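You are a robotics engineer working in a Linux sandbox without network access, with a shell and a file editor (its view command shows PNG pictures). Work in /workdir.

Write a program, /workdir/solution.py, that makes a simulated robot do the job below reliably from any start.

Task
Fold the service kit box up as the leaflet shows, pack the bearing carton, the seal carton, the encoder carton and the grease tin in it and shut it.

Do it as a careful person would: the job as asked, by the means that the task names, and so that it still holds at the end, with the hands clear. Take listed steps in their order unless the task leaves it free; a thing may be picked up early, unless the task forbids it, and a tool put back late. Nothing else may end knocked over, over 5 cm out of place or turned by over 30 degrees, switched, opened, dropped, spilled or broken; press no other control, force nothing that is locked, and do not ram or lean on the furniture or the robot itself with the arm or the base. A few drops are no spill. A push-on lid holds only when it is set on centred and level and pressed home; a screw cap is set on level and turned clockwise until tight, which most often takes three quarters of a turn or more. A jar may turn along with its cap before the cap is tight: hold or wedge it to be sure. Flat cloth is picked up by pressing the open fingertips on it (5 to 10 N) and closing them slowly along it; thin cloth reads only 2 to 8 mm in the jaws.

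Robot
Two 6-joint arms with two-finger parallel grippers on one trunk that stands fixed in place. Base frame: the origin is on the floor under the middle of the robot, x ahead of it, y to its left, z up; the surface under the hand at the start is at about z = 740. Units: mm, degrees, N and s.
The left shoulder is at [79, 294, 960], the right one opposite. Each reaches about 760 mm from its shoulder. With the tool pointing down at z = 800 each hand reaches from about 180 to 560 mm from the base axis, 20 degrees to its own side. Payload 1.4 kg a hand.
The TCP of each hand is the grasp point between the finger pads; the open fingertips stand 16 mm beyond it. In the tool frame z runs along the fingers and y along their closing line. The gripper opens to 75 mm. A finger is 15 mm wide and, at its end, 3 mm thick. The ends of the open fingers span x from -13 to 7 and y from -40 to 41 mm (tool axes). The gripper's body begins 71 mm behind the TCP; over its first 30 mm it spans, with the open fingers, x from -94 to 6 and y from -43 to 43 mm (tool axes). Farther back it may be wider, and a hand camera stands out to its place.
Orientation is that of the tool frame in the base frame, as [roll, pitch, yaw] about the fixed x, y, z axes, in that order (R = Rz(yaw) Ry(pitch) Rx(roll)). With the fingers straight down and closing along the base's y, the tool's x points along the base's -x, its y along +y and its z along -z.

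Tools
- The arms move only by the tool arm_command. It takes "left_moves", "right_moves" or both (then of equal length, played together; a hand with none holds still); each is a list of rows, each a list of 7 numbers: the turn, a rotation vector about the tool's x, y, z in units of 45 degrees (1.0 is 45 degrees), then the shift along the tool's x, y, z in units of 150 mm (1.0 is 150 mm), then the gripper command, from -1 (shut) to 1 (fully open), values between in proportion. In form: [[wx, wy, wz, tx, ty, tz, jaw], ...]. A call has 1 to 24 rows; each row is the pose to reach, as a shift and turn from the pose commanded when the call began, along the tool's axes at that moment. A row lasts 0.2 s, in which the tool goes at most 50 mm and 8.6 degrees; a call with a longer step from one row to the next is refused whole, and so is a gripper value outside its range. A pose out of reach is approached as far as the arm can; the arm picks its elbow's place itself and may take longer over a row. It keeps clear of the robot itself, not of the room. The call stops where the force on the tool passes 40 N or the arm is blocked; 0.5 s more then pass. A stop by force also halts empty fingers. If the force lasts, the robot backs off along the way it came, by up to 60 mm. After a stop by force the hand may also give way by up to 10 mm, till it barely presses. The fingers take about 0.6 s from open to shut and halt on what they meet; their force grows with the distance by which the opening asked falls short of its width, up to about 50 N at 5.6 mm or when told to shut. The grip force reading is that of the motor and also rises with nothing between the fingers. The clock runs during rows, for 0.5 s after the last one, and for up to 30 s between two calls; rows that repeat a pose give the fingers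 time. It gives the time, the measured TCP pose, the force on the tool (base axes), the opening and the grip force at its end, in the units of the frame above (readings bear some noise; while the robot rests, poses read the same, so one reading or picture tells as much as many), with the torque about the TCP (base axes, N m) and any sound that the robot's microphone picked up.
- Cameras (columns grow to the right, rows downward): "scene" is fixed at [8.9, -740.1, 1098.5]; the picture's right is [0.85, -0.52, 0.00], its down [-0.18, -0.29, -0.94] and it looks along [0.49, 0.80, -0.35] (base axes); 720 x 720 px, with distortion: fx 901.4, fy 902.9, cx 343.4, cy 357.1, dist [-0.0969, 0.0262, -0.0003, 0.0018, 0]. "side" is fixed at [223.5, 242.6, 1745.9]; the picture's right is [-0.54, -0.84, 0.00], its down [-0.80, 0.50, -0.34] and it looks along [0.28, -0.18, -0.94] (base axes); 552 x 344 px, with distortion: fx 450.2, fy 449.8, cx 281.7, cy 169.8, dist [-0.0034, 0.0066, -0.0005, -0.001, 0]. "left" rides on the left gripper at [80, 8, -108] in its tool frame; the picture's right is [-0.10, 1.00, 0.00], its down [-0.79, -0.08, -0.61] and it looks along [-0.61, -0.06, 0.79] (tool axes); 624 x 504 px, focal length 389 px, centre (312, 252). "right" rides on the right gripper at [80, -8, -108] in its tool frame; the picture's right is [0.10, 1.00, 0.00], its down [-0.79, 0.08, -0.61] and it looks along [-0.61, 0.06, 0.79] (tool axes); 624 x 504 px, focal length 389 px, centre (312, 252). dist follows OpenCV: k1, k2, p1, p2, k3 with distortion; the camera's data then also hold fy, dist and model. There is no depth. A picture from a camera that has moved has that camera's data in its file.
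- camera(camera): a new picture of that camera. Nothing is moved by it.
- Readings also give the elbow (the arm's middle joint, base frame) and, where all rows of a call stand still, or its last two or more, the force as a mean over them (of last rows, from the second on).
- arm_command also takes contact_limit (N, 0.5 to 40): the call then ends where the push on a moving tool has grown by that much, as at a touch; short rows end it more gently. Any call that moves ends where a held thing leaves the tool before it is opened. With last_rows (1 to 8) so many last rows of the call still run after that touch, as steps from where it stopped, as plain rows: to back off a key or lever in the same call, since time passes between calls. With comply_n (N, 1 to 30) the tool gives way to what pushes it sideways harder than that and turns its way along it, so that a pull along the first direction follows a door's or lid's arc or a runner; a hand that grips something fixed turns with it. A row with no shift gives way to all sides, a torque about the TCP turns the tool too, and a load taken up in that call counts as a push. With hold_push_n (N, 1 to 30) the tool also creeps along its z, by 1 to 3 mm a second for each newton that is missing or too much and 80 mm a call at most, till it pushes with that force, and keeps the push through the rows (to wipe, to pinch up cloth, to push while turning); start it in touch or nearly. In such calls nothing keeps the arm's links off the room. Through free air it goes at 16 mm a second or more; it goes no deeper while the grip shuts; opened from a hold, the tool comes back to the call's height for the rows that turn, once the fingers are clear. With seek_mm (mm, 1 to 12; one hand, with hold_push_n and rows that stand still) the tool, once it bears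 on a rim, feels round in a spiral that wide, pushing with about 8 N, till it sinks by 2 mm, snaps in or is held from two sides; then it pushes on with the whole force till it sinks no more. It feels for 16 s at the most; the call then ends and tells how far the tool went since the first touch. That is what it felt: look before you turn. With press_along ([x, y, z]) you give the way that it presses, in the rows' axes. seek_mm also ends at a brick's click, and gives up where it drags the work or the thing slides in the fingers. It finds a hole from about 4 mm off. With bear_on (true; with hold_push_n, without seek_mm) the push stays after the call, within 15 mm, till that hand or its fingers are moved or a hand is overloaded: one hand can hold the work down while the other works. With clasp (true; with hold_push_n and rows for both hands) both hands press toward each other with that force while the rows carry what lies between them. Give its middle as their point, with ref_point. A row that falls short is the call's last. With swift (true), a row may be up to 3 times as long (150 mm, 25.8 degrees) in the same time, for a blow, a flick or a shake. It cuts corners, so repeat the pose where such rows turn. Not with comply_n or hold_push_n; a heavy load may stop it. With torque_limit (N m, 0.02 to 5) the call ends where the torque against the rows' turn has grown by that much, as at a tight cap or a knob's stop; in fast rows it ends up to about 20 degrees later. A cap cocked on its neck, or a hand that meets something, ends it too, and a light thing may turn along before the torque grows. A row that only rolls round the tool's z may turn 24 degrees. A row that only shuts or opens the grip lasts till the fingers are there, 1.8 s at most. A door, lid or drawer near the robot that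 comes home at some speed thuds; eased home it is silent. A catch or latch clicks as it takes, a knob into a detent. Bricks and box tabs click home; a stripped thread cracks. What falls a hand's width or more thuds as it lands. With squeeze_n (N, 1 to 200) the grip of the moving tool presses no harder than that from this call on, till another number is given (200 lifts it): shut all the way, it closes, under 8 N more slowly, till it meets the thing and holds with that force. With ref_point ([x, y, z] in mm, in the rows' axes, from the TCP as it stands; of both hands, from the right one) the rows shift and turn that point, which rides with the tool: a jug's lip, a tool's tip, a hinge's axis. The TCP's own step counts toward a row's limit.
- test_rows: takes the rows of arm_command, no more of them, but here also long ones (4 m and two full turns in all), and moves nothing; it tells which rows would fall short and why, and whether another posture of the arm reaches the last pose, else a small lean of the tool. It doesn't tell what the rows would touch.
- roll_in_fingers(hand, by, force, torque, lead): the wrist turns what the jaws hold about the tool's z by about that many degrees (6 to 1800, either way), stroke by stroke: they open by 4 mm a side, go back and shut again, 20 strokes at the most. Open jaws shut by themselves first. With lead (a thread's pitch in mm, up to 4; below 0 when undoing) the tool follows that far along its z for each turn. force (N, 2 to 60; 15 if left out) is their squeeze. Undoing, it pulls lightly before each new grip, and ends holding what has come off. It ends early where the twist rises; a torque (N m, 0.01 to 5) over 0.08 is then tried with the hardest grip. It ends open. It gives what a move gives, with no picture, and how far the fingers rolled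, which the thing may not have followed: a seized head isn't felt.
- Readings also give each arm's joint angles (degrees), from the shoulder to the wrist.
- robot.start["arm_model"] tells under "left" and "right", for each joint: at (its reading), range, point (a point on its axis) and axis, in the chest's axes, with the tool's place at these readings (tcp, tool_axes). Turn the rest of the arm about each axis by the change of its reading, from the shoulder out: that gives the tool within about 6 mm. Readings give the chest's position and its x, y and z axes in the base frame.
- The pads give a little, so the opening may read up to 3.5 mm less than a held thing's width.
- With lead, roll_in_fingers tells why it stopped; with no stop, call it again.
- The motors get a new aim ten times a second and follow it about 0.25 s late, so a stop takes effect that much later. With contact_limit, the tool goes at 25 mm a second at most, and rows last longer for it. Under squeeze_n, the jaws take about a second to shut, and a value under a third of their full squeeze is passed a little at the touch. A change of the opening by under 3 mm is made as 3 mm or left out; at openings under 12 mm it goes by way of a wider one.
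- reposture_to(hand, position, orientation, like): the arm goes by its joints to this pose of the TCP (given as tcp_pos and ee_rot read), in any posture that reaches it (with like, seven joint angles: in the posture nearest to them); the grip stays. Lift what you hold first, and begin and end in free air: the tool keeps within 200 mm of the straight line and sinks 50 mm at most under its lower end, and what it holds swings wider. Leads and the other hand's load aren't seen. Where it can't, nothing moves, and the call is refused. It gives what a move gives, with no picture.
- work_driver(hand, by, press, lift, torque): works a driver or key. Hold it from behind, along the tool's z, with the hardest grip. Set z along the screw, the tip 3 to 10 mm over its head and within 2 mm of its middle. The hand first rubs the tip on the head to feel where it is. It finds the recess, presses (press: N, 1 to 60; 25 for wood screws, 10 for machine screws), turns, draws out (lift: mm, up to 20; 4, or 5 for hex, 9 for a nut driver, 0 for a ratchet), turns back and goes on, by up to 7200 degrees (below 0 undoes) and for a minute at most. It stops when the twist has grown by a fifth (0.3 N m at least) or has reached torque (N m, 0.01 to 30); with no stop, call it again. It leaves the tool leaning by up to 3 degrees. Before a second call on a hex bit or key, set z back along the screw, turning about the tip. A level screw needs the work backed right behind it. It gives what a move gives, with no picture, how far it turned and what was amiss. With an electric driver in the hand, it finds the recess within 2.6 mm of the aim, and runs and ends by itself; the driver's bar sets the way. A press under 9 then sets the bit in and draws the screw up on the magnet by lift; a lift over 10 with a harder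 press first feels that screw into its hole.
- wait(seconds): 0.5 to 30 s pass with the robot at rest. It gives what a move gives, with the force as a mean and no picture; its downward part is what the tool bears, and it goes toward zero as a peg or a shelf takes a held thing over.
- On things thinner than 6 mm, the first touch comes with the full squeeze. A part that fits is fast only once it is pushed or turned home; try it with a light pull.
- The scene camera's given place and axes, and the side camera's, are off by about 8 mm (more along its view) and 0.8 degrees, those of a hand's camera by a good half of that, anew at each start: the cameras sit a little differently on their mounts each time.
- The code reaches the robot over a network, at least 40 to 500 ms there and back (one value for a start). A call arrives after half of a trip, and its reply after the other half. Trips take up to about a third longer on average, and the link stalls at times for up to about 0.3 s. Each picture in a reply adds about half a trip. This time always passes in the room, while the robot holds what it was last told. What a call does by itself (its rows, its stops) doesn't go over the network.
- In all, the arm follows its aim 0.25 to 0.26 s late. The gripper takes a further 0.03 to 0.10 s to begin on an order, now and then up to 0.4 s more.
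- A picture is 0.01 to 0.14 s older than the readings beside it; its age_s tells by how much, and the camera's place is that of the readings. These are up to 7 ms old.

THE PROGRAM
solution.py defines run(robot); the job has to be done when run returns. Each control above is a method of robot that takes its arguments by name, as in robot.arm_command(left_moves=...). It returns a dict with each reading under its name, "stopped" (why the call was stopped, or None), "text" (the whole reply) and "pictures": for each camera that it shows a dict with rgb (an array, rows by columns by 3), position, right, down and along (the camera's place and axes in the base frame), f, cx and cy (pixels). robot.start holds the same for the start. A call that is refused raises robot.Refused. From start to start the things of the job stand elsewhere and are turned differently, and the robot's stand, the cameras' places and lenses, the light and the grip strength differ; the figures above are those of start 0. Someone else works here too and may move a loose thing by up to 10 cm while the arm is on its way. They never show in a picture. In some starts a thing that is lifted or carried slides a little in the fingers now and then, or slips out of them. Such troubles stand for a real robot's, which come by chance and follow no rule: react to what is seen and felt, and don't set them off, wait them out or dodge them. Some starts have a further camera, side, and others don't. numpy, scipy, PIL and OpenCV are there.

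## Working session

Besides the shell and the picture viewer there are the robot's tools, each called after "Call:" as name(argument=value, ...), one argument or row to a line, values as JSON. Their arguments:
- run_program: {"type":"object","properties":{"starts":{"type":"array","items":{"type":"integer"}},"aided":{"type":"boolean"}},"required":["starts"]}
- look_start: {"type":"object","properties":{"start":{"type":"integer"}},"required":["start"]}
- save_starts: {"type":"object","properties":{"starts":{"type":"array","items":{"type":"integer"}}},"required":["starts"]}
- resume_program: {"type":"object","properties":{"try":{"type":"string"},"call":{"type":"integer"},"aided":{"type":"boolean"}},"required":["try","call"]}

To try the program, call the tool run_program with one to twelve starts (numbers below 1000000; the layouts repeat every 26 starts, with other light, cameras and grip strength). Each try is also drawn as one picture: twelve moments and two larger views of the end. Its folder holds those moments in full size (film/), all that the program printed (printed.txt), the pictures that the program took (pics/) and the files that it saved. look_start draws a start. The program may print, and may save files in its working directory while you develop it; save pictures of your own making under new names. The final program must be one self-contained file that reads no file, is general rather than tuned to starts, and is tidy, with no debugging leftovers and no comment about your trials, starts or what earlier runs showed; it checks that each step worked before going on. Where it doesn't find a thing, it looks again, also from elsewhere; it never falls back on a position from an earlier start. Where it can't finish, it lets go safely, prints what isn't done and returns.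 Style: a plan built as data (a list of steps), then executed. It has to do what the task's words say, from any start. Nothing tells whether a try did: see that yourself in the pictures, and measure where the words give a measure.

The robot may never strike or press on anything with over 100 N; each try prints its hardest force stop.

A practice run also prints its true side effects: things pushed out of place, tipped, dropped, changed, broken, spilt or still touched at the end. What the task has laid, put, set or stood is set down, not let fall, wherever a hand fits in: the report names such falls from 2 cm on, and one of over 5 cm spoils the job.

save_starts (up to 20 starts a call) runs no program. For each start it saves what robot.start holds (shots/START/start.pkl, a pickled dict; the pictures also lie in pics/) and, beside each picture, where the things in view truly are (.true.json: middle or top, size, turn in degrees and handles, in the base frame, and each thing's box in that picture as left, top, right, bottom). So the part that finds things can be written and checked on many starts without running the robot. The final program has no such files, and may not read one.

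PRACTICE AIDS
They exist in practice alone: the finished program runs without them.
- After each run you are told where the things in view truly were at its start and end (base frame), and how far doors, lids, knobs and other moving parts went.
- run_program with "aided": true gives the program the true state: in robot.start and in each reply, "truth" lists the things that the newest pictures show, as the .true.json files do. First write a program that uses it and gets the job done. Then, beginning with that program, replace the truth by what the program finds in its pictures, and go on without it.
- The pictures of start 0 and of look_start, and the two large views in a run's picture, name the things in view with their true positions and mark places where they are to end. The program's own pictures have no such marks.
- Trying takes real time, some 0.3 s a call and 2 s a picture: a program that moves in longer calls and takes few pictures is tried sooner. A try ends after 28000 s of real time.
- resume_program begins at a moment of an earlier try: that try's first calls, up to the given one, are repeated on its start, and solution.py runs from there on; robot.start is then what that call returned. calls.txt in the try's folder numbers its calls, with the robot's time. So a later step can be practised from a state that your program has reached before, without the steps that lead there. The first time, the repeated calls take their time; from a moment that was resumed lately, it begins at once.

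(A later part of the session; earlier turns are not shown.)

```bash
cd /workdir; cat dev/p7f_main.py dev/p7a_slide.py dev/dbg.py dev/x3.py; cat dev/br.sh dev/tr.sh
```

```text
# ----------------------------------------------------------------- the plan

ATTEMPTS = 5


def make_plan(job):
    """The steps in the leaflet's order, but that the lid's wings and flap are creased while it lies flat.
    If no side is in easy reach, one of these comes first: the blank is then slid by it."""
    near, far = "-+" if cosd(job.box.yaw) > 0 else "+-"
    sides = [[Pinch("side" + mark, 35, STARTED), Fold("side" + mark, 92, 76, limit=156)] for mark in (near, far)]
    rims = [[Pinch(name, 35, STARTED), Fold(name, angle, least)]
            for name, angle, least in (("wing" + far, 92, 85), ("wing" + near, 92, 85), ("flap", 66, 56))]
    ease = {steps[0].name: sum(effort(job, step, job.box)[0] for step in steps) for steps in sides + rims}
    easiest = lambda steps: ease[steps[0].name]
    sides.sort(key=easiest)
    plan = list(min(rims, key=easiest)) if easiest(sides[0]) > 2 * GOOD_ENOUGH else []
    plan += sides[0] + sides[1] + [Pinch("top", 28, 20, roll=52)]
    plan += [Twist(f"{end} ear{mark}", *angles) for end, angles in (("front", (73, 60)), ("back", (91, 80))) for mark in (near, far)]
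    plan += [Hoist("front", 28, 18), Roll("inner", 100, 90)]
    plan += sum(rims, []) + [Peel("back", 15, 11), Raise("back", 35, 27)]
    return plan + [Pack(name) for name in CELLS] + [Shut("lid", 90)]


def carry_out(job, plan):
    """Do the steps in their order. Returns those that are left undone."""
    for k, step in enumerate(plan):
        troubled = False
        for attempt in range(ATTEMPTS + 1):
            try:
                if troubled:
                    job.review(step.creases())
                troubled = False
                if step.done(job) or attempt == ATTEMPTS:
                    break
                step.prepare(job)
                step.act(job, *arrange(job, plan[k:]))
            except Trouble as trouble:
                print(f"{step}: {trouble}")
                job.note("TROUBLE", step, trouble)
                job.let_go()
                troubled = True
        if troubled or not step.done(job):
            return plan[k:]
        job.ck()
    return []


# --------------------------------------------------------- sliding the box

def carried(goal, box, there):
    """A goal that has moved with the box."""
    turn = rot(EZ, there.yaw - box.yaw)
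    return replace(goal, point=there.at(0, 0) + turn @ (goal.point - box.at(0, 0)), axes=turn @ goal.axes)


HANDLES = {"side+": (-35, 0, 35), "side-": (-35, 0, 35), "wing+": (225,), "wing-": (225,), "flap": (0,)}


def slide(job, goal):
    """Take the box by a panel that stands up, and slide it to a place or a part of the way."""
    box = job.box
    walls = {n: places for n, places in HANDLES.items() if box.angles[n] > 55 and ("side" in n or box.angles["back"] < 5)}
    grips = job.plan(hold_ways(box, walls), box, walls) if walls else []
    for share in (1, 0.6, 0.3):
        there = box.toward(goal, share)
        later = lambda w: [carried(g, box, b) for g in w.goals for b in (box.toward(there, 0.5), there)]
        ways = [replace(w, goals=w.goals + later(w), cost=w.cost + 2 * ("side" not in w.detail.name)) for w in grips]
        ways = rank(job.body, ways, list(job.things.values()), job.edge)
        if ways:
            break
    else:
        raise Trouble("the box cannot be slid")
    way, hand = ways[0], ways[0].hand
    job.note("slide", hand, way.detail.name, way.detail.stance, "%.1f" % way.cost)
    job.rest(other(hand))
    hold(job, way)
    end = wall_grip(way.detail, there, 0, UPRIGHT).shifted(-job.miss(hand, wall_grip(way.detail, job.box, 0, UPRIGHT)))
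    job.move(hand, end, step=15, turn=3)
    release(job, hand, end.shifted(job.aim(hand, end, 2.5)))
    job.belief.expect_place(there, 10)
    job.look(hand, "scene")
    turn = rot(EZ, job.box.yaw - box.yaw)
    for thing in job.things.values():
        if box.holds(thing.centre):
            thing.centre, thing.axes = job.box.at(0, 0) + turn @ (thing.centre - box.at(0, 0)), turn @ thing.axes


def crowding(job, box, there):
    """How unwelcome a place for the box is, for the table's edge and what stands in the way."""
    def overlaps(b):
        points = b.outline()
        gaps = [t.gaps(points * LEVEL + (TABLE + 2) * EZ).min() for t in job.things.values() if not box.holds(t.centre)]
        return np.array(gaps)

    fixed = np.array([name not in CELLS for name, t in job.things.items() if not box.holds(t.centre)])
    least = np.min([overlaps(box.toward(there, share)) for share in (0.25, 0.5, 0.75, 1)], 0)
    struck = least < np.minimum(overlaps(box) - 1, np.where(fixed, 25, 8))
    points = there.outline()
    overhang = min(there.centre[0] - 65, points[:, 0].mean() - 70) < job.edge or points[:, 0].min() < 175
    return (struck * np.where(fixed, PROHIBITIVE, 1.5)).sum() + PROHIBITIVE * overhang


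GOOD_ENOUGH = 4.5


def effort(job, step, box):
    """The chosen ways for a step, and their cost."""
    try:
        ways = step.choose(job, box)
    except Trouble:
        return 2 * PROHIBITIVE, None
    return sum(w.cost for w in ways), ways


def rough_effort(job, step, box, places):
    """A quick estimate of a step's cost with the box at each of the places."""
    workers, helpers = step.workers(job, box), step.helpers(job, box)
    costs = [strain_elsewhere(job.arms[h], workers, box, places) for h in HANDS]
    if helpers:
        costs = [c + strain_elsewhere(job.arms[other(h)], helpers, box, places) for c, h in zip(costs, HANDS)]
    return np.minimum(*costs)


def better_place(job, steps, present):
    """A place for the box that suits the next step, and if it can be those after it."""
    box = job.box
    if all(box.angles[name] < 55 for name in HANDLES):
        return None
    places = np.array(list(product(range(330, 520, 25), range(-160, 161, 40), np.arange(-45, 46, 15) + 180 * round(box.yaw / 180))), float)
    boxes = [replace(box, centre=p[:2], yaw=p[2]) for p in places]
    extra = np.array([crowding(job, box, b) + box.distance(b) / 250 for b in boxes])
    keep = np.nonzero(extra < PROHIBITIVE)[0]
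    rough, later = rough_effort(job, steps[0], box, places[keep]), steps[0].outcome(box)
    keep, rough = keep[rough < PROHIBITIVE], rough[rough < PROHIBITIVE]
    if not len(keep):
        return None
    for step in steps[1:4]:
        extra[keep] += 0.3 * np.minimum(rough_effort(job, step, later, places[keep]), 2 * GOOD_ENOUGH)
        later = step.outcome(later)
    best, lowest, tried = None, np.inf, []
    for k in keep[np.argsort(rough + extra[keep])]:
        if len(tried) >= (8 if best else 25):
            break
        if all(boxes[k].distance(b) > 45 for b in tried):
            tried.append(boxes[k])
            cost = effort(job, steps[0], boxes[k])[0]
            if cost < min(0.75 * present, PROHIBITIVE) and cost + extra[k] < lowest:
                best, lowest = boxes[k], cost + extra[k]
    return best


def arrange(job, steps):
    """Ways for the first of the steps. The box is slid to a better place first if they are awkward."""
    cost, ways = effort(job, steps[0], job.box)
    for allowed in steps[0].comfort + vec(0, 2, 4, 5):
        there = better_place(job, steps, cost) if cost > allowed else None
        if there is None:
            break
        job.note("awkward", steps[0], "%.1f" % cost, "to", there.centre, there.yaw)
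        slide(job, there)
        cost, ways = effort(job, steps[0], job.box)
    if ways is None:
        raise Trouble("it is out of reach")
    job.note("==", steps[0], [(w.hand, getattr(w.detail, "stance", None) or str(w.detail)[-24:], round(float(w.cost), 1)) for w in ways])
    job.make_room(ways[-1])
    return ways


# ---- development aids
import pickle, os, glob
class Spy:
    """Wraps the robot: counts calls, keeps the truth, logs."""
    def __init__(s, robot):
        s.r=robot; s.start=robot.start; s.Refused=robot.Refused; s.n=0; s.T={}; s.log=[]; s.take(robot.start); s.f=open('trace.txt','w')
    def take(s, r):
        new={t['name'].replace('service kit box','').strip():t for t in r.get('truth') or []}
        s.T.update(new)
        if '' in s.T:
            b=s.T['']; R=rot(EZ,b['yaw']); loc=lambda p:(np.array(p)-b['centre'])@R
            for child,parent,k,sg,h in (('lid','back wall',1,1,81.6),('wall top','front wall',1,-1,81.6)):
                if child in new and parent not in new:
                    p=loc(new[child]['pivot']); s.T[parent]={'now':math.degrees(math.atan2(p[2],sg*p[k]-h))}
    def __getattr__(s, name):
        def call(**kw):
            r=getattr(s.r,name)(**kw); s.n+=1; s.take(r)
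            s.log.append((s.n,name,{k:v for k,v in r.items() if k!='pictures'},{c:{k:v for k,v in p.items() if k!='rgb'} for c,p in (r.get('pictures') or {}).items()}))
            for x in r['text'].split('\n'):
                if 'reach' in x or 'heard' in x or 'leant' in x or x.startswith('stopped'): s.say('   !',x[:150])
            return r
        return call
    def say(s,*a):
        print(s.n,*a,file=s.f); s.f.flush()
    def ang(s,*names): return '/'.join('%.0f'%s.T[x]['now'] if x in s.T else '?' for x in names)
    def box(s):
        t=s.T['']; return vec(t['centre'][0],t['centre'][1],743),t['yaw']
    def angles(s):
        if '' not in s.T: return ''
        t=s.T['']; return ' '.join(f"{''.join(w[0] for w in k.split())}={v['now']:.0f}" for k,v in s.T.items() if 'now' in v and abs(v['now'])>1.5)+" @%.0f,%.0f,%.0f"%(*t['centre'][:2],t['yaw'])
    def dump(s): pickle.dump(s.log,open('log.pkl','wb'))


TRUE={'side-':'left side','side+':'right side','front ear-':'left front ear','front ear+':'right front ear','back ear-':'left back ear','back ear+':'right back ear','front':'front wall','top':'wall top','inner':'inner wall','back':'back wall','lid':'lid','wing-':'left lid wing','wing+':'right lid wing','flap':'lid flap'}
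SHORT={n:''.join(w[0] for w in n.split())+(n[-1] if n[-1] in '+-' else n[1]) for n in TRUE}
import time,copy
HELP=True
def defl(a): return '%.0fmm %.0f°'%(np.linalg.norm(a.commanded[0]-a.read_tcp),np.linalg.norm(turn_of(a.commanded[1].T@a.read_axes)))
def plain(v):
    if isinstance(v,(Goal,Block)): return ('$',type(v).__name__,dict(v.__dict__))
    return {k:plain(x) for k,x in v.items()} if isinstance(v,dict) else copy.deepcopy(v)
def unplain(v):
    if isinstance(v,tuple) and len(v)==3 and isinstance(v[0],str) and v[0]=='$': return globals()[v[1]](**v[2])
    return {k:unplain(x) for k,x in v.items()} if isinstance(v,dict) else copy.deepcopy(v)
def state(j): return plain({'arms':{h:a.__dict__ for h,a in j.arms.items()},'belief':{k:v for k,v in j.belief.__dict__.items() if k!='body'},'job':{k:v for k,v in j.__dict__.items() if k not in('body','arms','belief','spy','t0','plan_')}})
def set_state(j,d):
    d=unplain(d); j.__dict__.update(d['job']); j.belief.__dict__.update(d['belief'])
    for h,a in j.arms.items(): a.__dict__.update(d['arms'][h])
class Aided(Job):
    def __init__(s,spy):
        if not {'left','right'}<=set(spy.start.get('pictures') or {}): spy.start=pickle.load(open('/workdir/shots/17/start.pkl','rb'))
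        super().__init__(spy); s.spy=spy; s.t0=time.time()
    def compare(s):
        T=s.spy.T; b=s.box
        if '' not in T: return 'box %.0f,%.0f,%.1f '%(*b.centre,b.yaw)+' '.join('%s=%.0f'%(SHORT[n],b.angles[n]) for n in TRUE if b.angles[n]>1.5)
        t=T['']; out='box %.0f,%.0f,%.0f d(%.0f,%.0f,%.1f) '%(*b.centre,b.yaw,*(b.centre-t['centre'][:2]),wrap(2*(b.yaw-t['yaw']))/2)
        for n in TRUE:
            v=T.get(TRUE[n],{'now':0})['now']
            if max(v,b.angles[n])>1.5: out+='%s=%.0f%s '%(SHORT[n],v,'(%+.0f)'%(b.angles[n]-v) if abs(b.angles[n]-v)>2.5 else '')
        return out
    def survey(s):
        views=super().survey(); T=s.spy.T
        s.spy.say('survey',s.compare(),'edge',s.edge,[agreement(v,s.box) for v in views],[(n[0],None if b is None else (b.centre-T[n]['centre'] if n in T else b.centre)[:2].round().tolist()) for n,b in s.things.items()],{h:a.error.round(1).tolist() for h,a in s.arms.items()},'t=%.0f/%.0f'%(s.body.reply['time'],time.time()-s.t0)); s.ck()
    def look(s,*cams,**kw):
        d,n,t=state(s),s.spy.n,time.process_time(); tips={h:(a.at()-s.box.at(0,0))@s.box.axes for h,a in s.arms.items()}; views=None
        try:
            views=super().look(*cams,**kw); return views
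        finally:
            pickle.dump((d,cams,kw,dict(s.spy.T),s.spy.n),open(f'look_{n}.pkl','wb'))
            jump=[((s.arms[h].at()-s.box.at(0,0))@s.box.axes-tips[h]).round().astype(int).tolist() for h in cams if h in HANDS]
            s.spy.say('look',''.join(c[0] for c in cams),','.join(SHORT[n] for n in kw.get('folds') or {}),jump,'LOST' if views is None else [agreement(v,s.box) for v in views],s.compare(),'t=%.0f/%.0f/%.1f'%(s.body.reply['time'],time.time()-s.t0,time.process_time()-t))
            if HELP and '' in s.spy.T:
                for n in TRUE:
                    v=s.spy.T.get(TRUE[n],{'now':0})['now']
                    if abs(v-s.box.angles[n])>6: s.belief.assume([FOLD[n]],v,1.0); s.spy.say('HELPED',n)
    def note(s,tag,*a):
        if len(a)==2 and isinstance(a[1],Crease):
            h,c=a; m=s.arms[h]; o=s.arms[other(h)]; R=m.pose()[1]; f=lambda off:'(%.0f,%.0f)'%((m.at(off)-c.point)@c.out,(m.at(off)-c.point)@c.up)
            s.spy.say('  ',tag,'out',f(c.outer_tip(m.width)),'in',f(c.inner_tip(m.width)),'ph%.0f'%math.degrees(math.atan2(R[:,2]@c.out,-R[:,2]@c.up)),'w%.0f S%.0f'%(m.width,m.grip),m.load.round().astype(int).tolist(),defl(m),'|',o.load.round().astype(int).tolist(),s.spy.angles())
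        else: s.spy.say(tag,*a)
    def ck(s): pickle.dump((state(s),s.spy.T),open(f'ck_{s.spy.n}.pkl','wb')); s.spy.say('CHECKPOINT',s.spy.n)
    def back(s,run,n):
        d,s.spy.T=pickle.load(open(glob.glob(f'/workdir/runs/{run}*')[0]+f'/ck_{n}.pkl','rb')); set_state(s,d); s.spy.n=n
def from_step(job,name,count=99):
    global ATTEMPTS, effort
    ATTEMPTS=1; keep=effort; effort=lambda *a:(0,None); plan=make_plan(job); effort=keep
    job.spy.say('LEFT',[str(s) for s in carry_out(job,plan[[str(s) for s in plan].index(name):][:count])])
#!/bin/bash
# brief: steps, troubles, helped, last look of each step
f=/workdir/runs/$1/trace.txt
python3 - $f ${2:-0} <<'PY'
import sys,re
L=[l.rstrip().replace('np.float64','') for l in open(sys.argv[1]) if l[0].isdigit() and int(l.split()[0])>=int(sys.argv[2])]
last=None;looks=0
def short(l):
    m=re.search(r'box (\S+) (d\(\S+\))?(.*?)t=(\d+)',l)
    if not m: return ''
    return '@'+m[1]+' '+' '.join(x for x in m[3].split() if re.search(r'\([+-](\d\d|[5-9])\)',x) or x.split('=')[0] in names)+' t='+m[4]
names=[];out=''
for l in L:
    w=l.split()
    if w[1]=='look':
        if len(w)>3 and not w[3].startswith('['): names=w[3].split(','); out+=' '+'/'.join(re.search(r' '+re.escape(n)+r'=(\S+)',l)[1] if re.search(r' '+re.escape(n)+r'=(\S+)',l) else '0' for n in names)
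        if 'LOST' in l: out+=' LOST@'+w[0]
        last=l
    elif w[1]=='==':
        names=[]
        if out: print(out,short(last) if last else '')
        out=w[0]+' '+re.sub(r"[\[\]' ]|<.*?>| at 0x\w+>",'',l[l.index('['):]).replace('left','L').replace('right','R'); out=w[0]+' '+l[l.index('==')+3:l.index('[')]+out[len(w[0]):]+' ->'
    elif w[1] in('TROUBLE','HELPED','LEFT','awkward') or (w[1]=='!' and 'click' not in l):
        out+=' {'+' '.join(w[:1]+w[1:])[:95]+'}'
print(out,short(last) if last else '')
PY
#!/bin/bash
# short trace: only deviations; usage tr.sh run [from] [to]
f=/workdir/runs/$1/trace.txt
awk -v a=${2:-0} -v b=${3:-99999} '$1>=a && $1<=b' $f | sed -E 's/np.float64//g; s/ t=[0-9]+\/[0-9]+\/[0-9.]+$//' | cut -c1-${W:-230}
```

```bash
cd /workdir; cat dev/p3_box.py dev/p5_belief.py
```

```text
# ---------------------------------------------------------- the box's shape
# Box frame: origin in the middle of the floor, u across, v toward the lid.

TABLE, CARD = 740.0, 3.0
HALF_U, HALF_V, WALL = 91.5, 81.6, 53.0
EAR_V, ROLL_V, LID_V, FLAP_V, WING_U = 78.2, 141.5, 134.6, 287.4, 87.0


@dataclass
class Panel:
    parent: str
    pivot: np.ndarray
    axis: np.ndarray
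    outline: np.ndarray


def make_panels():
    def panel(parent, pivot, axis, outline):
        points = np.array([(*p, 0) for p in outline], float)
        if np.cross(points, np.roll(points, -1, 0))[:, 2].sum() < 0:
            points = points[::-1]
        return Panel(parent, vec(*pivot, 0), np.asarray(axis, float), points)

    def both_halves(half):
        return half + [(-u, v) for u, v in reversed(half)]

    panels = {
        "floor": panel("", (0, 0), EX, both_halves([(HALF_U, -HALF_V), (HALF_U, HALF_V)])),
        "front": panel("floor", (0, -HALF_V), -EX, both_halves([(HALF_U, -HALF_V), (HALF_U, -LID_V)])),
        "top": panel("front", (0, -LID_V), -EX, both_halves([(89, -LID_V), (89, -ROLL_V)])),
        "inner": panel("top", (0, -ROLL_V), -EX, both_halves(
            [(89, -ROLL_V), (86.5, -192.2), (68, -192.2), (66, -195), (36, -195), (34, -192.2)])),
        "back": panel("floor", (0, HALF_V), EX, both_halves([(HALF_U, HALF_V), (HALF_U, LID_V)])),
        "lid": panel("back", (0, LID_V), EX, both_halves([(WING_U, LID_V), (WING_U, FLAP_V)])),
        "flap": panel("lid", (0, FLAP_V), EX, both_halves([(82, FLAP_V), (70, 331.8)])),
    }
    ear = [(94, EAR_V), (142.6, EAR_V), (142.6, 118.7), (132.6, 139), (94, 139)]
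    wing = [(WING_U, 140.5), (102.5, 148), (119, 167.2), (130.8, 192), (130.8, 264.5), (WING_U, 282)]
    for s, mark in ((1, "+"), (-1, "-")):
        side = [(HALF_U, -EAR_V), (HALF_U + WALL, -EAR_V), (HALF_U + WALL, EAR_V), (HALF_U, EAR_V)]
        panels["side" + mark] = panel("floor", (s * HALF_U, 0), -s * EY, [(s * u, v) for u, v in side])
        panels["wing" + mark] = panel("lid", (s * WING_U, 0), -s * EY, [(s * u, v) for u, v in wing])
        for t, end in ((-1, "front"), (1, "back")):
            panels[f"{end} ear{mark}"] = panel("side" + mark, (0, t * EAR_V), t * EX, [(s * u, t * v) for u, v in ear])
    return panels


PANELS = make_panels()


def edge_samples(spacing=5.0):
    """Points along the panels' edges: panel index, place, direction."""
    rows = []
    for k, p in enumerate(PANELS.values()):
        for a, b in zip(p.outline, np.roll(p.outline, -1, 0)):
            count = int(np.linalg.norm(b - a) / spacing)
            rows += [(k, a + (b - a) * (i + 0.5) / count, unit(b - a)) for i in range(count)]
    return [np.array(column) for column in zip(*rows)]


def blank_map():
    """The panel that each cell of the flat blank belongs to, four cells to the millimetre."""
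    cells = np.full((2800, 2800), 255, np.uint8)
    for k, p in enumerate(PANELS.values()):
        cv2.fillPoly(cells, [(4 * p.outline[:, 1::-1] + 1400).round().astype(np.int32)], k)
    return cells


EDGE_PANEL, EDGE_PLACE, EDGE_ALONG = edge_samples()
BLANK_MAP = blank_map()


@dataclass
class Box:
    """Where the box lies and how far each crease is folded."""
    centre: np.ndarray
    yaw: float
    angles: dict = field(default_factory=lambda: dict.fromkeys(PANELS, 0.0))

    @property
    def axes(self):
        return rot(EZ, self.yaw)

    def at(self, u, v, height=0.0):
        """A place given from the floor's upper face."""
        return vec(*self.centre, TABLE + CARD) + self.axes @ vec(u, v, height)

    def folded(self, angles):
        return replace(self, angles={**self.angles, **angles})

    def toward(self, other, share):
        return replace(self, centre=self.centre + (other.centre - self.centre) * share, yaw=self.yaw + (other.yaw - self.yaw) * share)

    def distance(self, other):
        """About how far its ends have to go."""
        return np.linalg.norm(other.centre - self.centre) + 3 * abs(wrap(other.yaw - self.yaw))

    def holds(self, point):
        return bool((np.abs((point - self.at(0, 0)) @ self.axes)[:2] < (HALF_U - 12, HALF_V - 12)).all())

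    def outline(self):
        """Points along the edges of all panels."""
        return np.concatenate([EDGE_PLACE[EDGE_PANEL == k][::3] @ r.T + t for k, (r, t) in enumerate(list(self.frames().values())[1:])])

    def frames(self):
        out = {"": (self.axes, vec(*self.centre, TABLE + CARD / 2))}
        for name, p in PANELS.items():
            (r, t), own = out[p.parent], rot(p.axis, self.angles[name])
            out[name] = r @ own, t + r @ (p.pivot - own @ p.pivot)
        return out

    def on(self, name, u, v, height=0.0):
        """Where a point of the flat blank has gone with its panel."""
        r, t = self.frames()[name]
        return r @ vec(u, v, height) + t

    def solids(self):
        """The corners of each panel, given from the box's foot."""
        frames = replace(self, centre=np.zeros(2), yaw=0.0).frames()
        return [(1, (np.vstack([p.outline - CARD / 2 * EZ, p.outline + CARD / 2 * EZ]) @ frames[n][0].T + frames[n][1] - TABLE * EZ))
                for n, p in PANELS.items()]

    def first_hit(self, origin, rays):
        """After how many of its lengths each ray meets the card."""
        nearest = np.full(rays.shape[:-1], np.inf)
        for k, (r, t) in enumerate(list(self.frames().values())[1:]):
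            start, ahead = (origin - t) @ r, rays @ r
            for level in (-CARD / 2, CARD / 2):
                far = (level - start[2]) / (ahead[..., 2] + 1e-9)
                cell = np.clip(4 * (start[:2] + far[..., None] * ahead[..., :2]) + 1400.5, 0, 2799).astype(int)
                nearest = np.where((BLANK_MAP[cell[..., 0], cell[..., 1]] == k) & (far > 0), np.minimum(nearest, far), nearest)
        return nearest


# ------------------------------------------------------------------ belief
# One Kalman filter holds the errors of the arms and cameras, the box's place and its folds.

BLOCK = {"left": np.s_[0:18], "right": np.s_[18:36], "scene": np.s_[36:42], "side": np.s_[42:48],
         "blur": np.s_[48:54], "place": np.s_[54:57], "folds": np.s_[57:57 + len(PANELS)]}
FOLD = {name: 57 + k for k, name in enumerate(PANELS)}
ARM_DOUBT = vec(1, 1.5, 1.5, 2.5, 2.5, 2, 6, 6, 5, 0.7, 0.9, 0.4, 3.5, 3.5, 4.5, 0.4, 0.4, 0.4)
CAMERA_DOUBT = vec(6, 6, 9, 0.6, 0.6, 0.6)
PICTURE_DOUBT = vec(0.3, 0.3, 0.3, 0.1, 0.1, 0.1)
DRIFT = vec(0.05, 0.08, 0.08, 0.15, 0.15, 0.1)  # what the error model leaves out, for 30 degrees that a joint has gone
FINGER_APEX = np.array([[4.1, -39.5, TIP], [4.1, 39.5, TIP]])


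def carried_by():
    """For each pair of panels, whether the first turns with the second's crease."""
    names = list(PANELS)
    table = np.zeros((len(names), len(names)))
    for k, name in enumerate(names):
        while name != "floor":
            table[k, names.index(name)] = 1
            name = PANELS[name].parent
    return table


CARRIED_BY = carried_by()


def family(*names):
    """Panels and all that hang on them."""
    return [n for n, row in zip(PANELS, CARRIED_BY) if row[np.isin(list(PANELS), names)].any()]


def edges_of(names):
    return np.isin(list(PANELS), names)[EDGE_PANEL]


class Belief:
    def __init__(self, body):
        self.body, self.casts, self.mounts, self.seen_at = body, {}, {}, {}
        self.x = np.zeros(BLOCK["folds"].stop)
        self.cov = np.diag(np.r_[ARM_DOUBT, ARM_DOUBT, CAMERA_DOUBT, CAMERA_DOUBT, PICTURE_DOUBT,
                                 30, 30, 10, np.full(len(PANELS), 0.2)] ** 2)
        for h, arm in body.arms.items():
            c = Camera.of(body.robot.start["pictures"][h])
            self.mounts[h] = arm.read_axes.T @ (c.position - arm.read_tcp), arm.read_axes.T @ c.axes
            self.seen_at[h] = arm.q

    @property
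    def box(self):
        return self.box_of(self.x)

    @staticmethod
    def box_of(x):
        return Box(x[54:56].copy(), x[56], dict(zip(PANELS, x[BLOCK["folds"]])))

    def assume(self, index, value, doubt):
        self.x[index] = value
        self.cov[index, :] = self.cov[:, index] = 0
        index = np.arange(len(self.x))[index]
        self.cov[index, index] = np.square(doubt)

    def expect_place(self, box, doubt):
        self.assume(BLOCK["place"], (*box.centre, box.yaw), (doubt, doubt, doubt / 3))

    def loosen(self, index, doubt):
        index = np.arange(len(self.x))[index]
        self.cov[index, index] += np.square(doubt)

    def view(self, name, picture=None):
        view = View(name, picture or self.body.picture(name), self.casts)
        if name in HANDS:
            place, axes = self.mounts[name]
            tool = view.given.axes @ axes.T
            view.q = inverse(name, view.given.position - tool @ place, tool)
            way = np.sqrt(np.abs(view.q - self.seen_at[name]) / 30)
            self.loosen(BLOCK[name], np.r_[way * DRIFT, np.zeros(12)])
            self.seen_at[name] = view.q
            if self.body.arms[name].width > OPEN - 1:
                self.learn_mount(view)
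        view.camera = self.camera(view, self.x)
        return view

    def camera(self, view, x):
        error, camera = x[BLOCK[view.name]], view.given
        if view.name in HANDS:
            (tcp, tool), (place, axes) = true_pose(view.name, view.q, error), self.mounts[view.name]
            camera = replace(camera, position=tcp + tool @ place, axes=tool @ axes)
        return camera.moved(error[-6:])

    def learn_mount(self, view):
        """Place a hand's camera by where it sees the open fingertips."""
        place, axes = self.mounts[view.name]
        camera = replace(view.given, position=place, axes=axes)
        found = fingertips(view, camera.project(FINGER_APEX))
        if found is None:
            return
        mount = np.arange(len(self.x))[BLOCK[view.name]][-6:]
        tips = lambda change: camera.moved(change).project(FINGER_APEX).ravel()
        slope = np.zeros((4, len(self.x)))
        slope[:, mount] = np.transpose([tips(self.x[mount] + e) - tips(self.x[mount]) for e in np.eye(6)])
        gain = self.cov @ slope.T @ np.linalg.inv(slope @ self.cov @ slope.T + 1.5 ** 2 * np.eye(4))
        self.x = self.x + gain @ (found.ravel() - tips(self.x[mount]))
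        self.cov = self.cov - gain @ slope @ self.cov

    def slopes(self, view, x, panels, places, normals):
        """Pixels of points on the box, and how they move along their normals with the state."""
        box, steady = self.box_of(x), self.camera(view, x)
        camera, points = steady.moved(x[BLOCK["blur"]]), placed(box, panels, places)
        pixels = camera.project(points)
        local = np.column_stack([normals * camera.focal, -(normals * (pixels - camera.centre)).sum(1)])
        pull = local @ camera.axes.T / np.maximum(camera.depth(points), 10)[:, None]
        about = lambda centre: np.radians(np.cross(points - centre, pull))
        by_camera = -np.hstack([pull, about(camera.position)])
        slope = np.zeros((len(points), len(x)))
        for k in range(len(x))[BLOCK[view.name]]:
            other = self.camera(view, x + 0.01 * (np.arange(len(x)) == k))
            slope[:, k] = by_camera @ np.r_[other.position - steady.position, turn_of(other.axes @ steady.axes.T)] / 0.01
        slope[:, BLOCK["blur"]] = np.hstack([by_camera[:, :3] @ camera.axes, by_camera[:, 3:] @ camera.axes])
        slope[:, BLOCK["place"]] = np.column_stack([pull[:, :2], about(box.at(0, 0))[:, 2]])
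        for k, (name, (r, t)) in enumerate(list(box.frames().items())[1:]):
            slope[:, FOLD[name]] = about(r @ PANELS[name].pivot + t) @ r @ PANELS[name].axis * CARRIED_BY[panels, k]
        return pixels, slope

    def fit(self, view, reaches=(24, 16, 10, 6, 4, 3), without=(), seeming=None):
        """Draw the model onto a picture's edges, beginning where the box seems to lie if that is given."""
        self.assume(BLOCK["blur"], 0, PICTURE_DOUBT)
        prior, x = np.linalg.inv(self.cov), self.x.copy()
        information, chosen = prior, ~edges_of(without)
        for reach in (8,) * bool(seeming) + reaches:
            view.camera = self.camera(view, x).moved(x[BLOCK["blur"]])
            panels, places, found, normals = outline(view, seeming) if seeming else match_outline(view, self.box_of(x), reach, chosen)
            if len(found) < 8:
                break
            for _ in range(2):
                pixels, slope = self.slopes(view, x, panels, places, normals)
                miss, scale = ((pixels - found) * normals).sum(1), max(0.7, reach / 4)
                weight = 1 / (scale ** 2 + (0 * miss if seeming else miss ** 2)) / 4
                information = prior + slope.T @ (slope * weight[:, None])
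                x = x - np.linalg.solve(information, slope.T @ (weight * miss) + prior @ (x - self.x))
            seeming = None
        self.x, self.cov = x, np.linalg.inv(information)
        view.camera = self.camera(view, x).moved(x[BLOCK["blur"]])

    def seeming_place(self, views, span, turn):
        """Where in the neighbourhood of its last place the box's shape fits the card in the pictures best."""
        box, sights = self.box, [(view, view.evidence("card")) for view in views]
        for span, turn, cell, step in ((span, turn, 5, 4), (15, 4, 2, 1)):
            centre, yaw, _ = locate(sights, box.solids(), box.centre, box.yaw + np.arange(-turn, turn + 1, step), span, cell)
            box = replace(box, centre=centre, yaw=yaw)
        return box

    def refresh(self, views):
        for view in views:
            view.camera = self.camera(view, self.x)
        for hand, arm in self.body.arms.items():
            arm.error = self.x[BLOCK[hand]][:12].copy()

    def misfit(self, views):
        """The share of the model's outline that the pictures speak against."""
        right, wrong = np.sum([agreement(view, self.box) for view in views], 0)
        return wrong / (right + wrong + 15)

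    def search(self, views, places, span, turn):
        """Find the box anew around one of several places. Returns the misfit."""
        x, cov, results = self.x, self.cov, []
        for place in places:
            self.x, self.cov = x.copy(), cov.copy()
            self.expect_place(place, 25)
            self.refresh(views)
            self.expect_place(self.seeming_place(views, span, turn), 25)
            for view in views:
                self.refresh([view])
                self.fit(view, (16, 10, 6, 4, 3), seeming=self.seeming_place([view], 110, 8))
            self.refresh(views)
            results.append((self.misfit(views), self.x, self.cov))
        misfit, self.x, self.cov = min(results, key=lambda result: result[0])
        self.refresh(views)
        return misfit

    def scan(self, views, folds):
        """Try each crease's angles through its range, and take those that explain the pictures best."""
        trials = list(product(*(np.arange(low, high + 1.0, 2.5 * len(folds)) for low, high in folds.values())))
        boxes = [self.box.folded(dict(zip(folds, trial))) for trial in trials]
        best = trials[np.argmax(sum(likeness(view, boxes, edges_of(family(*folds))) for view in views))]
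        self.assume([FOLD[name] for name in folds], best, 2.0 * len(folds))

    def follow(self, views, folds, moved):
        """Bring the belief up to date with new pictures. Returns the misfit."""
        self.loosen(BLOCK["place"], (moved, moved, moved / 3))
        self.loosen(BLOCK["folds"], 0.5 * (self.x[BLOCK["folds"]] > 5))
        if folds:
            for view in views:
                self.fit(view, without=family(*folds))
            self.refresh(views)
            self.scan(views, folds)
        for view in views:
            self.fit(view, (8, 5, 3) if folds else (24, 16, 10, 6, 4, 3))
        self.refresh(views)
        return self.misfit(views)
```

```bash
cd /workdir; ls tmp/dev_092 | head -40; grep -n "class Lift" -A75 tmp/dev_092/p7b_fold.py | head -130; grep -n "class Curl" -A60 tmp/dev_092/p7c_hem.py | head -80
```

```text
br.sh
cal1.py
cal2.py
cal3.py
coll.py
core0.py
dbg.py
ed.py
exp0.py
fake.py
kin0.py
lg.py
mk.sh
mk0.sh
old_shape.py
p1_math.py
p1b_shape.py
p2_robot.py
p3_box.py
p4_see.py
p5_belief.py
p5b_find.py
p6_plan.py
p7_job.py
p7a_slide.py
p7b_fold.py
p7c_hem.py
p7d_lid.py
p7e_pack.py
p7f_main.py
replay.py
sheet.py
snaps.py
tr.sh
util.py
vis.py
x1.py
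x2.py
x3.py
17:class Lift(Step):
18-    """One hand holds the blank down, the other takes a panel's edge up."""
19-
20-    @staticmethod
21-    def path(crease, begin, end):
22-        """The outer finger's pad pushes on the edge, and its friction takes the edge along."""
23-        length = flap_of(crease.name)[0]
24-
25-        def goal(angle, pushing):
26-            force = crease_moment(crease.name, angle) / length * crease.ray(angle + 90) * (angle > begin)
27-            if begin < 8:
28-                point, roll = crease.point + length * crease.ray(angle) - 1.5 * crease.ray(angle + 90), angle * 0.4 - 6
29-                force = force - 12 * crease.ray(angle) + 2 * crease.up
30-            else:
31-                below = min(length * sind(begin) - 3, 14)
32-                point, roll = crease.point + length * crease.ray(angle) - below * crease.up, angle * 0.1 - 5
33-                force = force - (9 * crease.ray(angle) if angle > begin else 4 * crease.out)
34-            return Goal(point, crease.axes(roll), OPEN, crease.outer_tip(OPEN), force * pushing)
35-
36-        return [goal(begin, 0).shifted(11 * crease.out)] + [goal(angle, 1) for angle in np.linspace(begin, end, 7)]
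37-
38-    def workers(self, job, box):
39-        ways = []
40-        for hand, crease, cost in stances(box, self.name, flap_of(self.name)[1]):
41-            path = self.path(crease, 0, 55)
42-            ways.append(Way(hand, [path[0].shifted(50 * EZ), *path[:2], path[-1], self.path(crease, 15, 80)[-1]], cost, crease))
43-        return ways
44-
45-    def helpers(self, job, box):
46-        outward = np.sign(PANELS[self.name].pivot[0])
47-        spots = [(-outward * u, v, 21) for u in (15, 65) for v in (-55, -20, 20, 55)]
48-        return pin_ways(box, spots, -13 * outward * box.axes[:, 0])
49-
50-    def mismatch(self, worker, helper):
51-        return ((helper.detail[1] - worker.detail.stance[0]) / 45) ** 2
52-
53-    def act(self, job, worker, helper):
54-        hand, down = worker.hand, pin(job, helper)
55-        job.approach(worker)
56-        for _ in range(5):
57-            if self.done(job):
58-                break
59-            begin, crease = job.box.angles[self.name], worker.detail.on(job.box)
60-            end, weight = (55, -4 * EZ) if begin < 8 else (80, 0 * EZ)
61-            beside, *path = self.path(crease, begin, end)
62-            shift = job.aim(hand, beside.shifted(6 * EZ)) * LEVEL
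63-            job.move(hand, beside.shifted(shift, force=weight), path[0].shifted(shift, force=weight - 3 * crease.out), step=8)
64-            job.note("touch", hand, crease)
65-            pressed = replace(path[0], force=path[0].force * LEVEL + weight)
66-            for part, angle in (([pressed] + path[:4], (begin + end) / 2), (path[4:], end), (path[-1:], end)):
67-                onward = crease.ray(angle + 90)
68-                shift = shift + 0.8 * onward * np.clip(braced(job, hand, part, shift, down, step=25) @ onward, 0, 15)
69-                job.note("up", hand, crease)
70-            away = replace(worker.goals[0], point=beside.point + 45 * EZ + 10 * crease.out)
71-            job.follow({hand: [path[-1].slack(), away], helper.hand: [down]}, step=45)
72-            job.look(hand, folds={self.name: (begin - 5, 90)})
73-        unpin(job, helper.hand, down)
74-
75-
76-class Pinch(Step):
77-    """The inner finger stands on the parent panel. The outer one is squeezed to the panel's
78-    edge and takes it up as the hand rolls."""
79-    comfort = 2.2
80-
81-    @staticmethod
82-    def path(crease, inside, begin, weight=25.0):
83-        length, foot, path = flap_of(crease.name)[0], crease.point - inside * crease.out + CARD / 2 * crease.up, []
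84-        below = min(length * sind(begin), 12)
85-        for angle in np.arange(begin, 90, 6):
86-            span = crease.point + length * crease.ray(angle) - CARD / 2 * crease.ray(angle + 90) - foot
87-            width = math.sqrt(span @ span - below ** 2)
88-            roll = math.degrees(math.atan2(span @ crease.up, span @ crease.out) - math.atan2(below, width))
89-            lift = crease_moment(crease.name, angle - 0.7 * begin) / length * crease.ray(angle + 90)
90-            if roll < (32 if begin < 8 else 40):
91-                path.append(Goal(foot, crease.axes(roll), 0, crease.inner_tip(width), -weight * crease.up, np.cross(span, lift) / 1000))
92-        return [replace(path[0], moment=np.cross(12 * crease.out, path[0].force) / 1000)] + path[1:]
26:class Curl(FrontStep):
27-    """The outer finger's pad pushes on the inner wall's edge and takes it off the table."""
28-
29-    @staticmethod
30-    def path(box, crease):
31-        def goal(curl):
32-            point = curled(box, curl / 12, curl).on("inner", crease.stance[0], -192.2, -1.5)
33-            force = 1.4 * crease_moment("top", 0.83 * curl) / 58 * crease.ray(curl + 90) - 8 * crease.ray(curl) + 2 * EZ * (curl > 0)
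34-            return Goal(point, crease.axes(curl * 0.3 - 6), OPEN, crease.outer_tip(OPEN), force)
35-
36-        return [goal(0).slack().shifted(11 * crease.out)] + [goal(curl) for curl in np.linspace(0, 72, 7)]
37-
38-    def touched(self):
39-        return family("front")
40-
41-    def workers(self, job, box):
42-        ways = []
43-        for hand, crease, cost in stances(box, "front", (-15, 0, 15), (-20, -8, 8, 20, 32)):
44-            path = self.path(box, crease)
45-            ways.append(Way(hand, [path[0].shifted(60 * EZ), *path[:2], path[-1]], cost, crease))
46-        return ways
47-
48-    def act(self, job, worker, helper):
49-        hand, down = worker.hand, pin(job, helper)
50-        job.approach(worker)
51-        for _ in range(4):
52-            if self.done(job):
53-                break
54-            crease = worker.detail.on(job.box)
55-            beside, *path = self.path(job.box, crease)
56-            shift = job.aim(hand, beside.shifted(6 * EZ)) * LEVEL
57-            job.move(hand, beside.shifted(shift, force=-4 * EZ), path[0].shifted(shift, force=-4 * EZ - 3 * crease.out), step=8)
58-            for part in ([replace(path[0], force=path[0].force - 4 * EZ)] + path[:4], path[4:], path[-1:], path[-1:]):
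59-                shift = shift + 0.8 * np.clip(braced(job, hand, part, shift, down, step=25), -20, 20)
60-                job.note("", hand, crease)
61-            job.follow({hand: [path[-1].slack().shifted(15 * crease.out), worker.goals[0].shifted(15 * crease.out + 15 * EZ)],
62-                        helper.hand: [down]}, step=45)
63-            job.look(hand, folds={"front": (0, 20), "top": (0, 60)})
64-        unpin(job, helper.hand, down)
65-
66-
67-class Hoist(FrontStep):
68-    """Take the inner wall by its faces, curl it over, and draw the front wall up by it."""
69-
70-    @staticmethod
71-    def path(box, crease):
72-        def goal(wall, curl):
73-            point = curled(box, wall, curl).on("inner", crease.stance[0], -ROLL_V - 30)
74-            return Goal(point, crease.axes(np.clip(wall + curl - 90, -58, 10)), 0)
75-
76-        first = box.angles["front"], box.angles["top"] + box.angles["inner"]
77-        return [goal(*shape) for shape in (first, (10, 60), (8, 80), (6, 102), (25, 85), (45, 62), (62, 48), (45, 47), (30, 46))]
78-
79-    def outcome(self, box):
80-        return curled(box, self.angle, 46)
81-
82-    def workers(self, job, box):
83-        ways = []
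84-        for hand, crease, cost in stances(box, "front", (-15, 0, 15), (-20, -8, 8, 20, 32)):
85-            path = self.path(box, crease)
86-            goals = [drawn_back(path[0], 60), drawn_back(path[0], 0), path[3], path[6], drawn_back(path[-1], 45)]
```

```bash
cd /workdir; for s in 1 6 22 17 16 3; do ls runs/094_start$s/ck_* | sed 's/.*ck_//;s/.pkl//' | sort -n | tr '\n' ' '; echo; done; W=190 bash dev/tr.sh 094_start1 223 270
```

```text
16 78 120 166 223 
16 81 110 155 197 
16 66 124 181 224 
16 64 121 197 226 
16 65 108 226 269 
16 79 121 195 252 
223 look r s+ [[1, -1, 0]] [(90, 0), (195, 0)] box 329,-116,0 d(-1,-1,0.0) s-=76 s+=76 
223 CHECKPOINT 223
223 == pinch top [('right', (-14, 1, 0), 0.9)]
225 look r  [[2, 3, 0]] [(93, 0)] box 327,-118,0 d(-3,-3,0.2) s-=76 s+=76 
231    touch out (56,-4) in (-9,-1) ph-3 w65 S5 [0, -2, 5] 11mm 1° | [2, 0, -1] ls=76 rs=76 @330,-116,0
233    roll out (58,-5) in (-7,-3) ph-2 w65 S15 [1, 0, 16] 25mm 5° | [1, 0, 0] ls=76 rs=76 @330,-116,0
234    roll out (55,10) in (-8,-2) ph11 w64 S10 [0, -2, 14] 23mm 3° | [0, 0, 0] ls=76 wt=8 iw=8 rs=76 @330,-116,0
235    roll out (44,18) in (-1,-2) ph24 w49 S0 [-1, -2, 14] 23mm 4° | [0, 0, 0] ls=76 rs=76 @330,-113,0
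236    roll out (11,11) in (0,-1) ph50 w16 S0 [0, -5, 12] 38mm 9° | [1, 0, 0] ls=76 rs=76 @330,-115,0
239 look r to [[1, -1, 0]] [(91, 0), (176, 1)] box 327,-117,-0 d(-3,-2,-0.1) s-=76 s+=76 
246    touch out (56,-4) in (-10,-1) ph-3 w66 S5 [-2, -3, 9] 11mm 1° | [1, 0, 0] ls=76 rs=76 @330,-115,0
248    roll out (58,-5) in (-8,-3) ph-2 w66 S16 [3, -2, 17] 26mm 5° | [0, 0, -1] ls=76 rs=76 @330,-115,0
249    roll out (55,10) in (-7,-2) ph11 w63 S7 [3, 0, 14] 23mm 3° | [0, 0, -1] ls=76 wt=8 iw=8 rs=76 @330,-115,0
250    roll out (44,18) in (-1,-3) ph24 w49 S0 [-1, -2, 16] 22mm 3° | [1, 1, 0] ls=76 rs=76 @330,-113,0
251    roll out (9,8) in (0,-1) ph48 w13 S0 [0, -4, 10] 36mm 8° | [0, -1, 1] ls=76 rs=76 @330,-114,0
254 look r to [[1, -1, 0]] [(90, 0), (172, 0)] box 327,-116,-0 d(-3,-2,-0.3) s-=76 s+=76 
261    touch out (55,-4) in (-10,-1) ph-2 w65 S4 [1, -3, 6] 11mm 1° | [2, 0, 0] ls=76 rs=76 @330,-114,0
263    roll out (58,-5) in (-7,-3) ph-2 w65 S14 [3, 0, 17] 25mm 4° | [0, 0, 1] ls=76 rs=76 @330,-114,0
264    roll out (55,9) in (-8,-3) ph11 w64 S11 [-1, -1, 16] 22mm 3° | [2, 0, 0] ls=76 wt=8 iw=8 rs=76 @330,-114,0
265    roll out (43,19) in (-4,-2) ph24 w52 S0 [1, -2, 18] 23mm 3° | [1, 0, 1] ls=76 rs=76 @330,-112,-1
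266    roll out (9,13) in (-3,-2) ph49 w19 S0 [0, -4, 12] 38mm 9° | [1, 0, 0] ls=76 rs=76 @330,-113,-1
269 look r to [[1, -2, 0]] [(91, 0), (175, 0)] box 328,-115,-0 d(-2,-2,0.5) s-=76 s+=76 
```

```bash
cd /workdir; for d in runs/0[89]*_start*; do f=$d/trace.txt; [ -f $f ] && grep -q "== curl" $f && { echo "$d $(bash dev/br.sh $(basename $d) 2>/dev/null | grep -i 'curl' | cut -c1-200)"; }; done
```

```text
runs/092_start1 220 curl top  (R,(15,1,8),2.7),(L,(-15,45),1.8) -> 3/12(-6) {235 HELPED top} 7/17(-5) 11/18 13/18 @387,-0,-14  t=542
266 curl top  (R,(15,1,8),2.7),(L,(-15,45),1.9) -> 15(-3)/18(+5) @386,-1,-14 to=18(+5) t=592
runs/092_start16 339 twist back ear+  (L,((1,15),16,0),2.3),(R,(45,(-160.0)),0.4) -> 89/76 {356 awkward curl top 5.8 to [355. -80.] 15.0} @353,-82,14  t=803
371 curl top  (R,(0,1,32),2.6),(L,(15,20),1.7) -> 0/11 0/29 @354,-82,14  t=851
runs/092_start17 242 curl top  (R,(0,1,8),2.4),(L,(-15,45),1.6) -> 0/8(-5) 0/28(+4) @354,5,2  t=569
```

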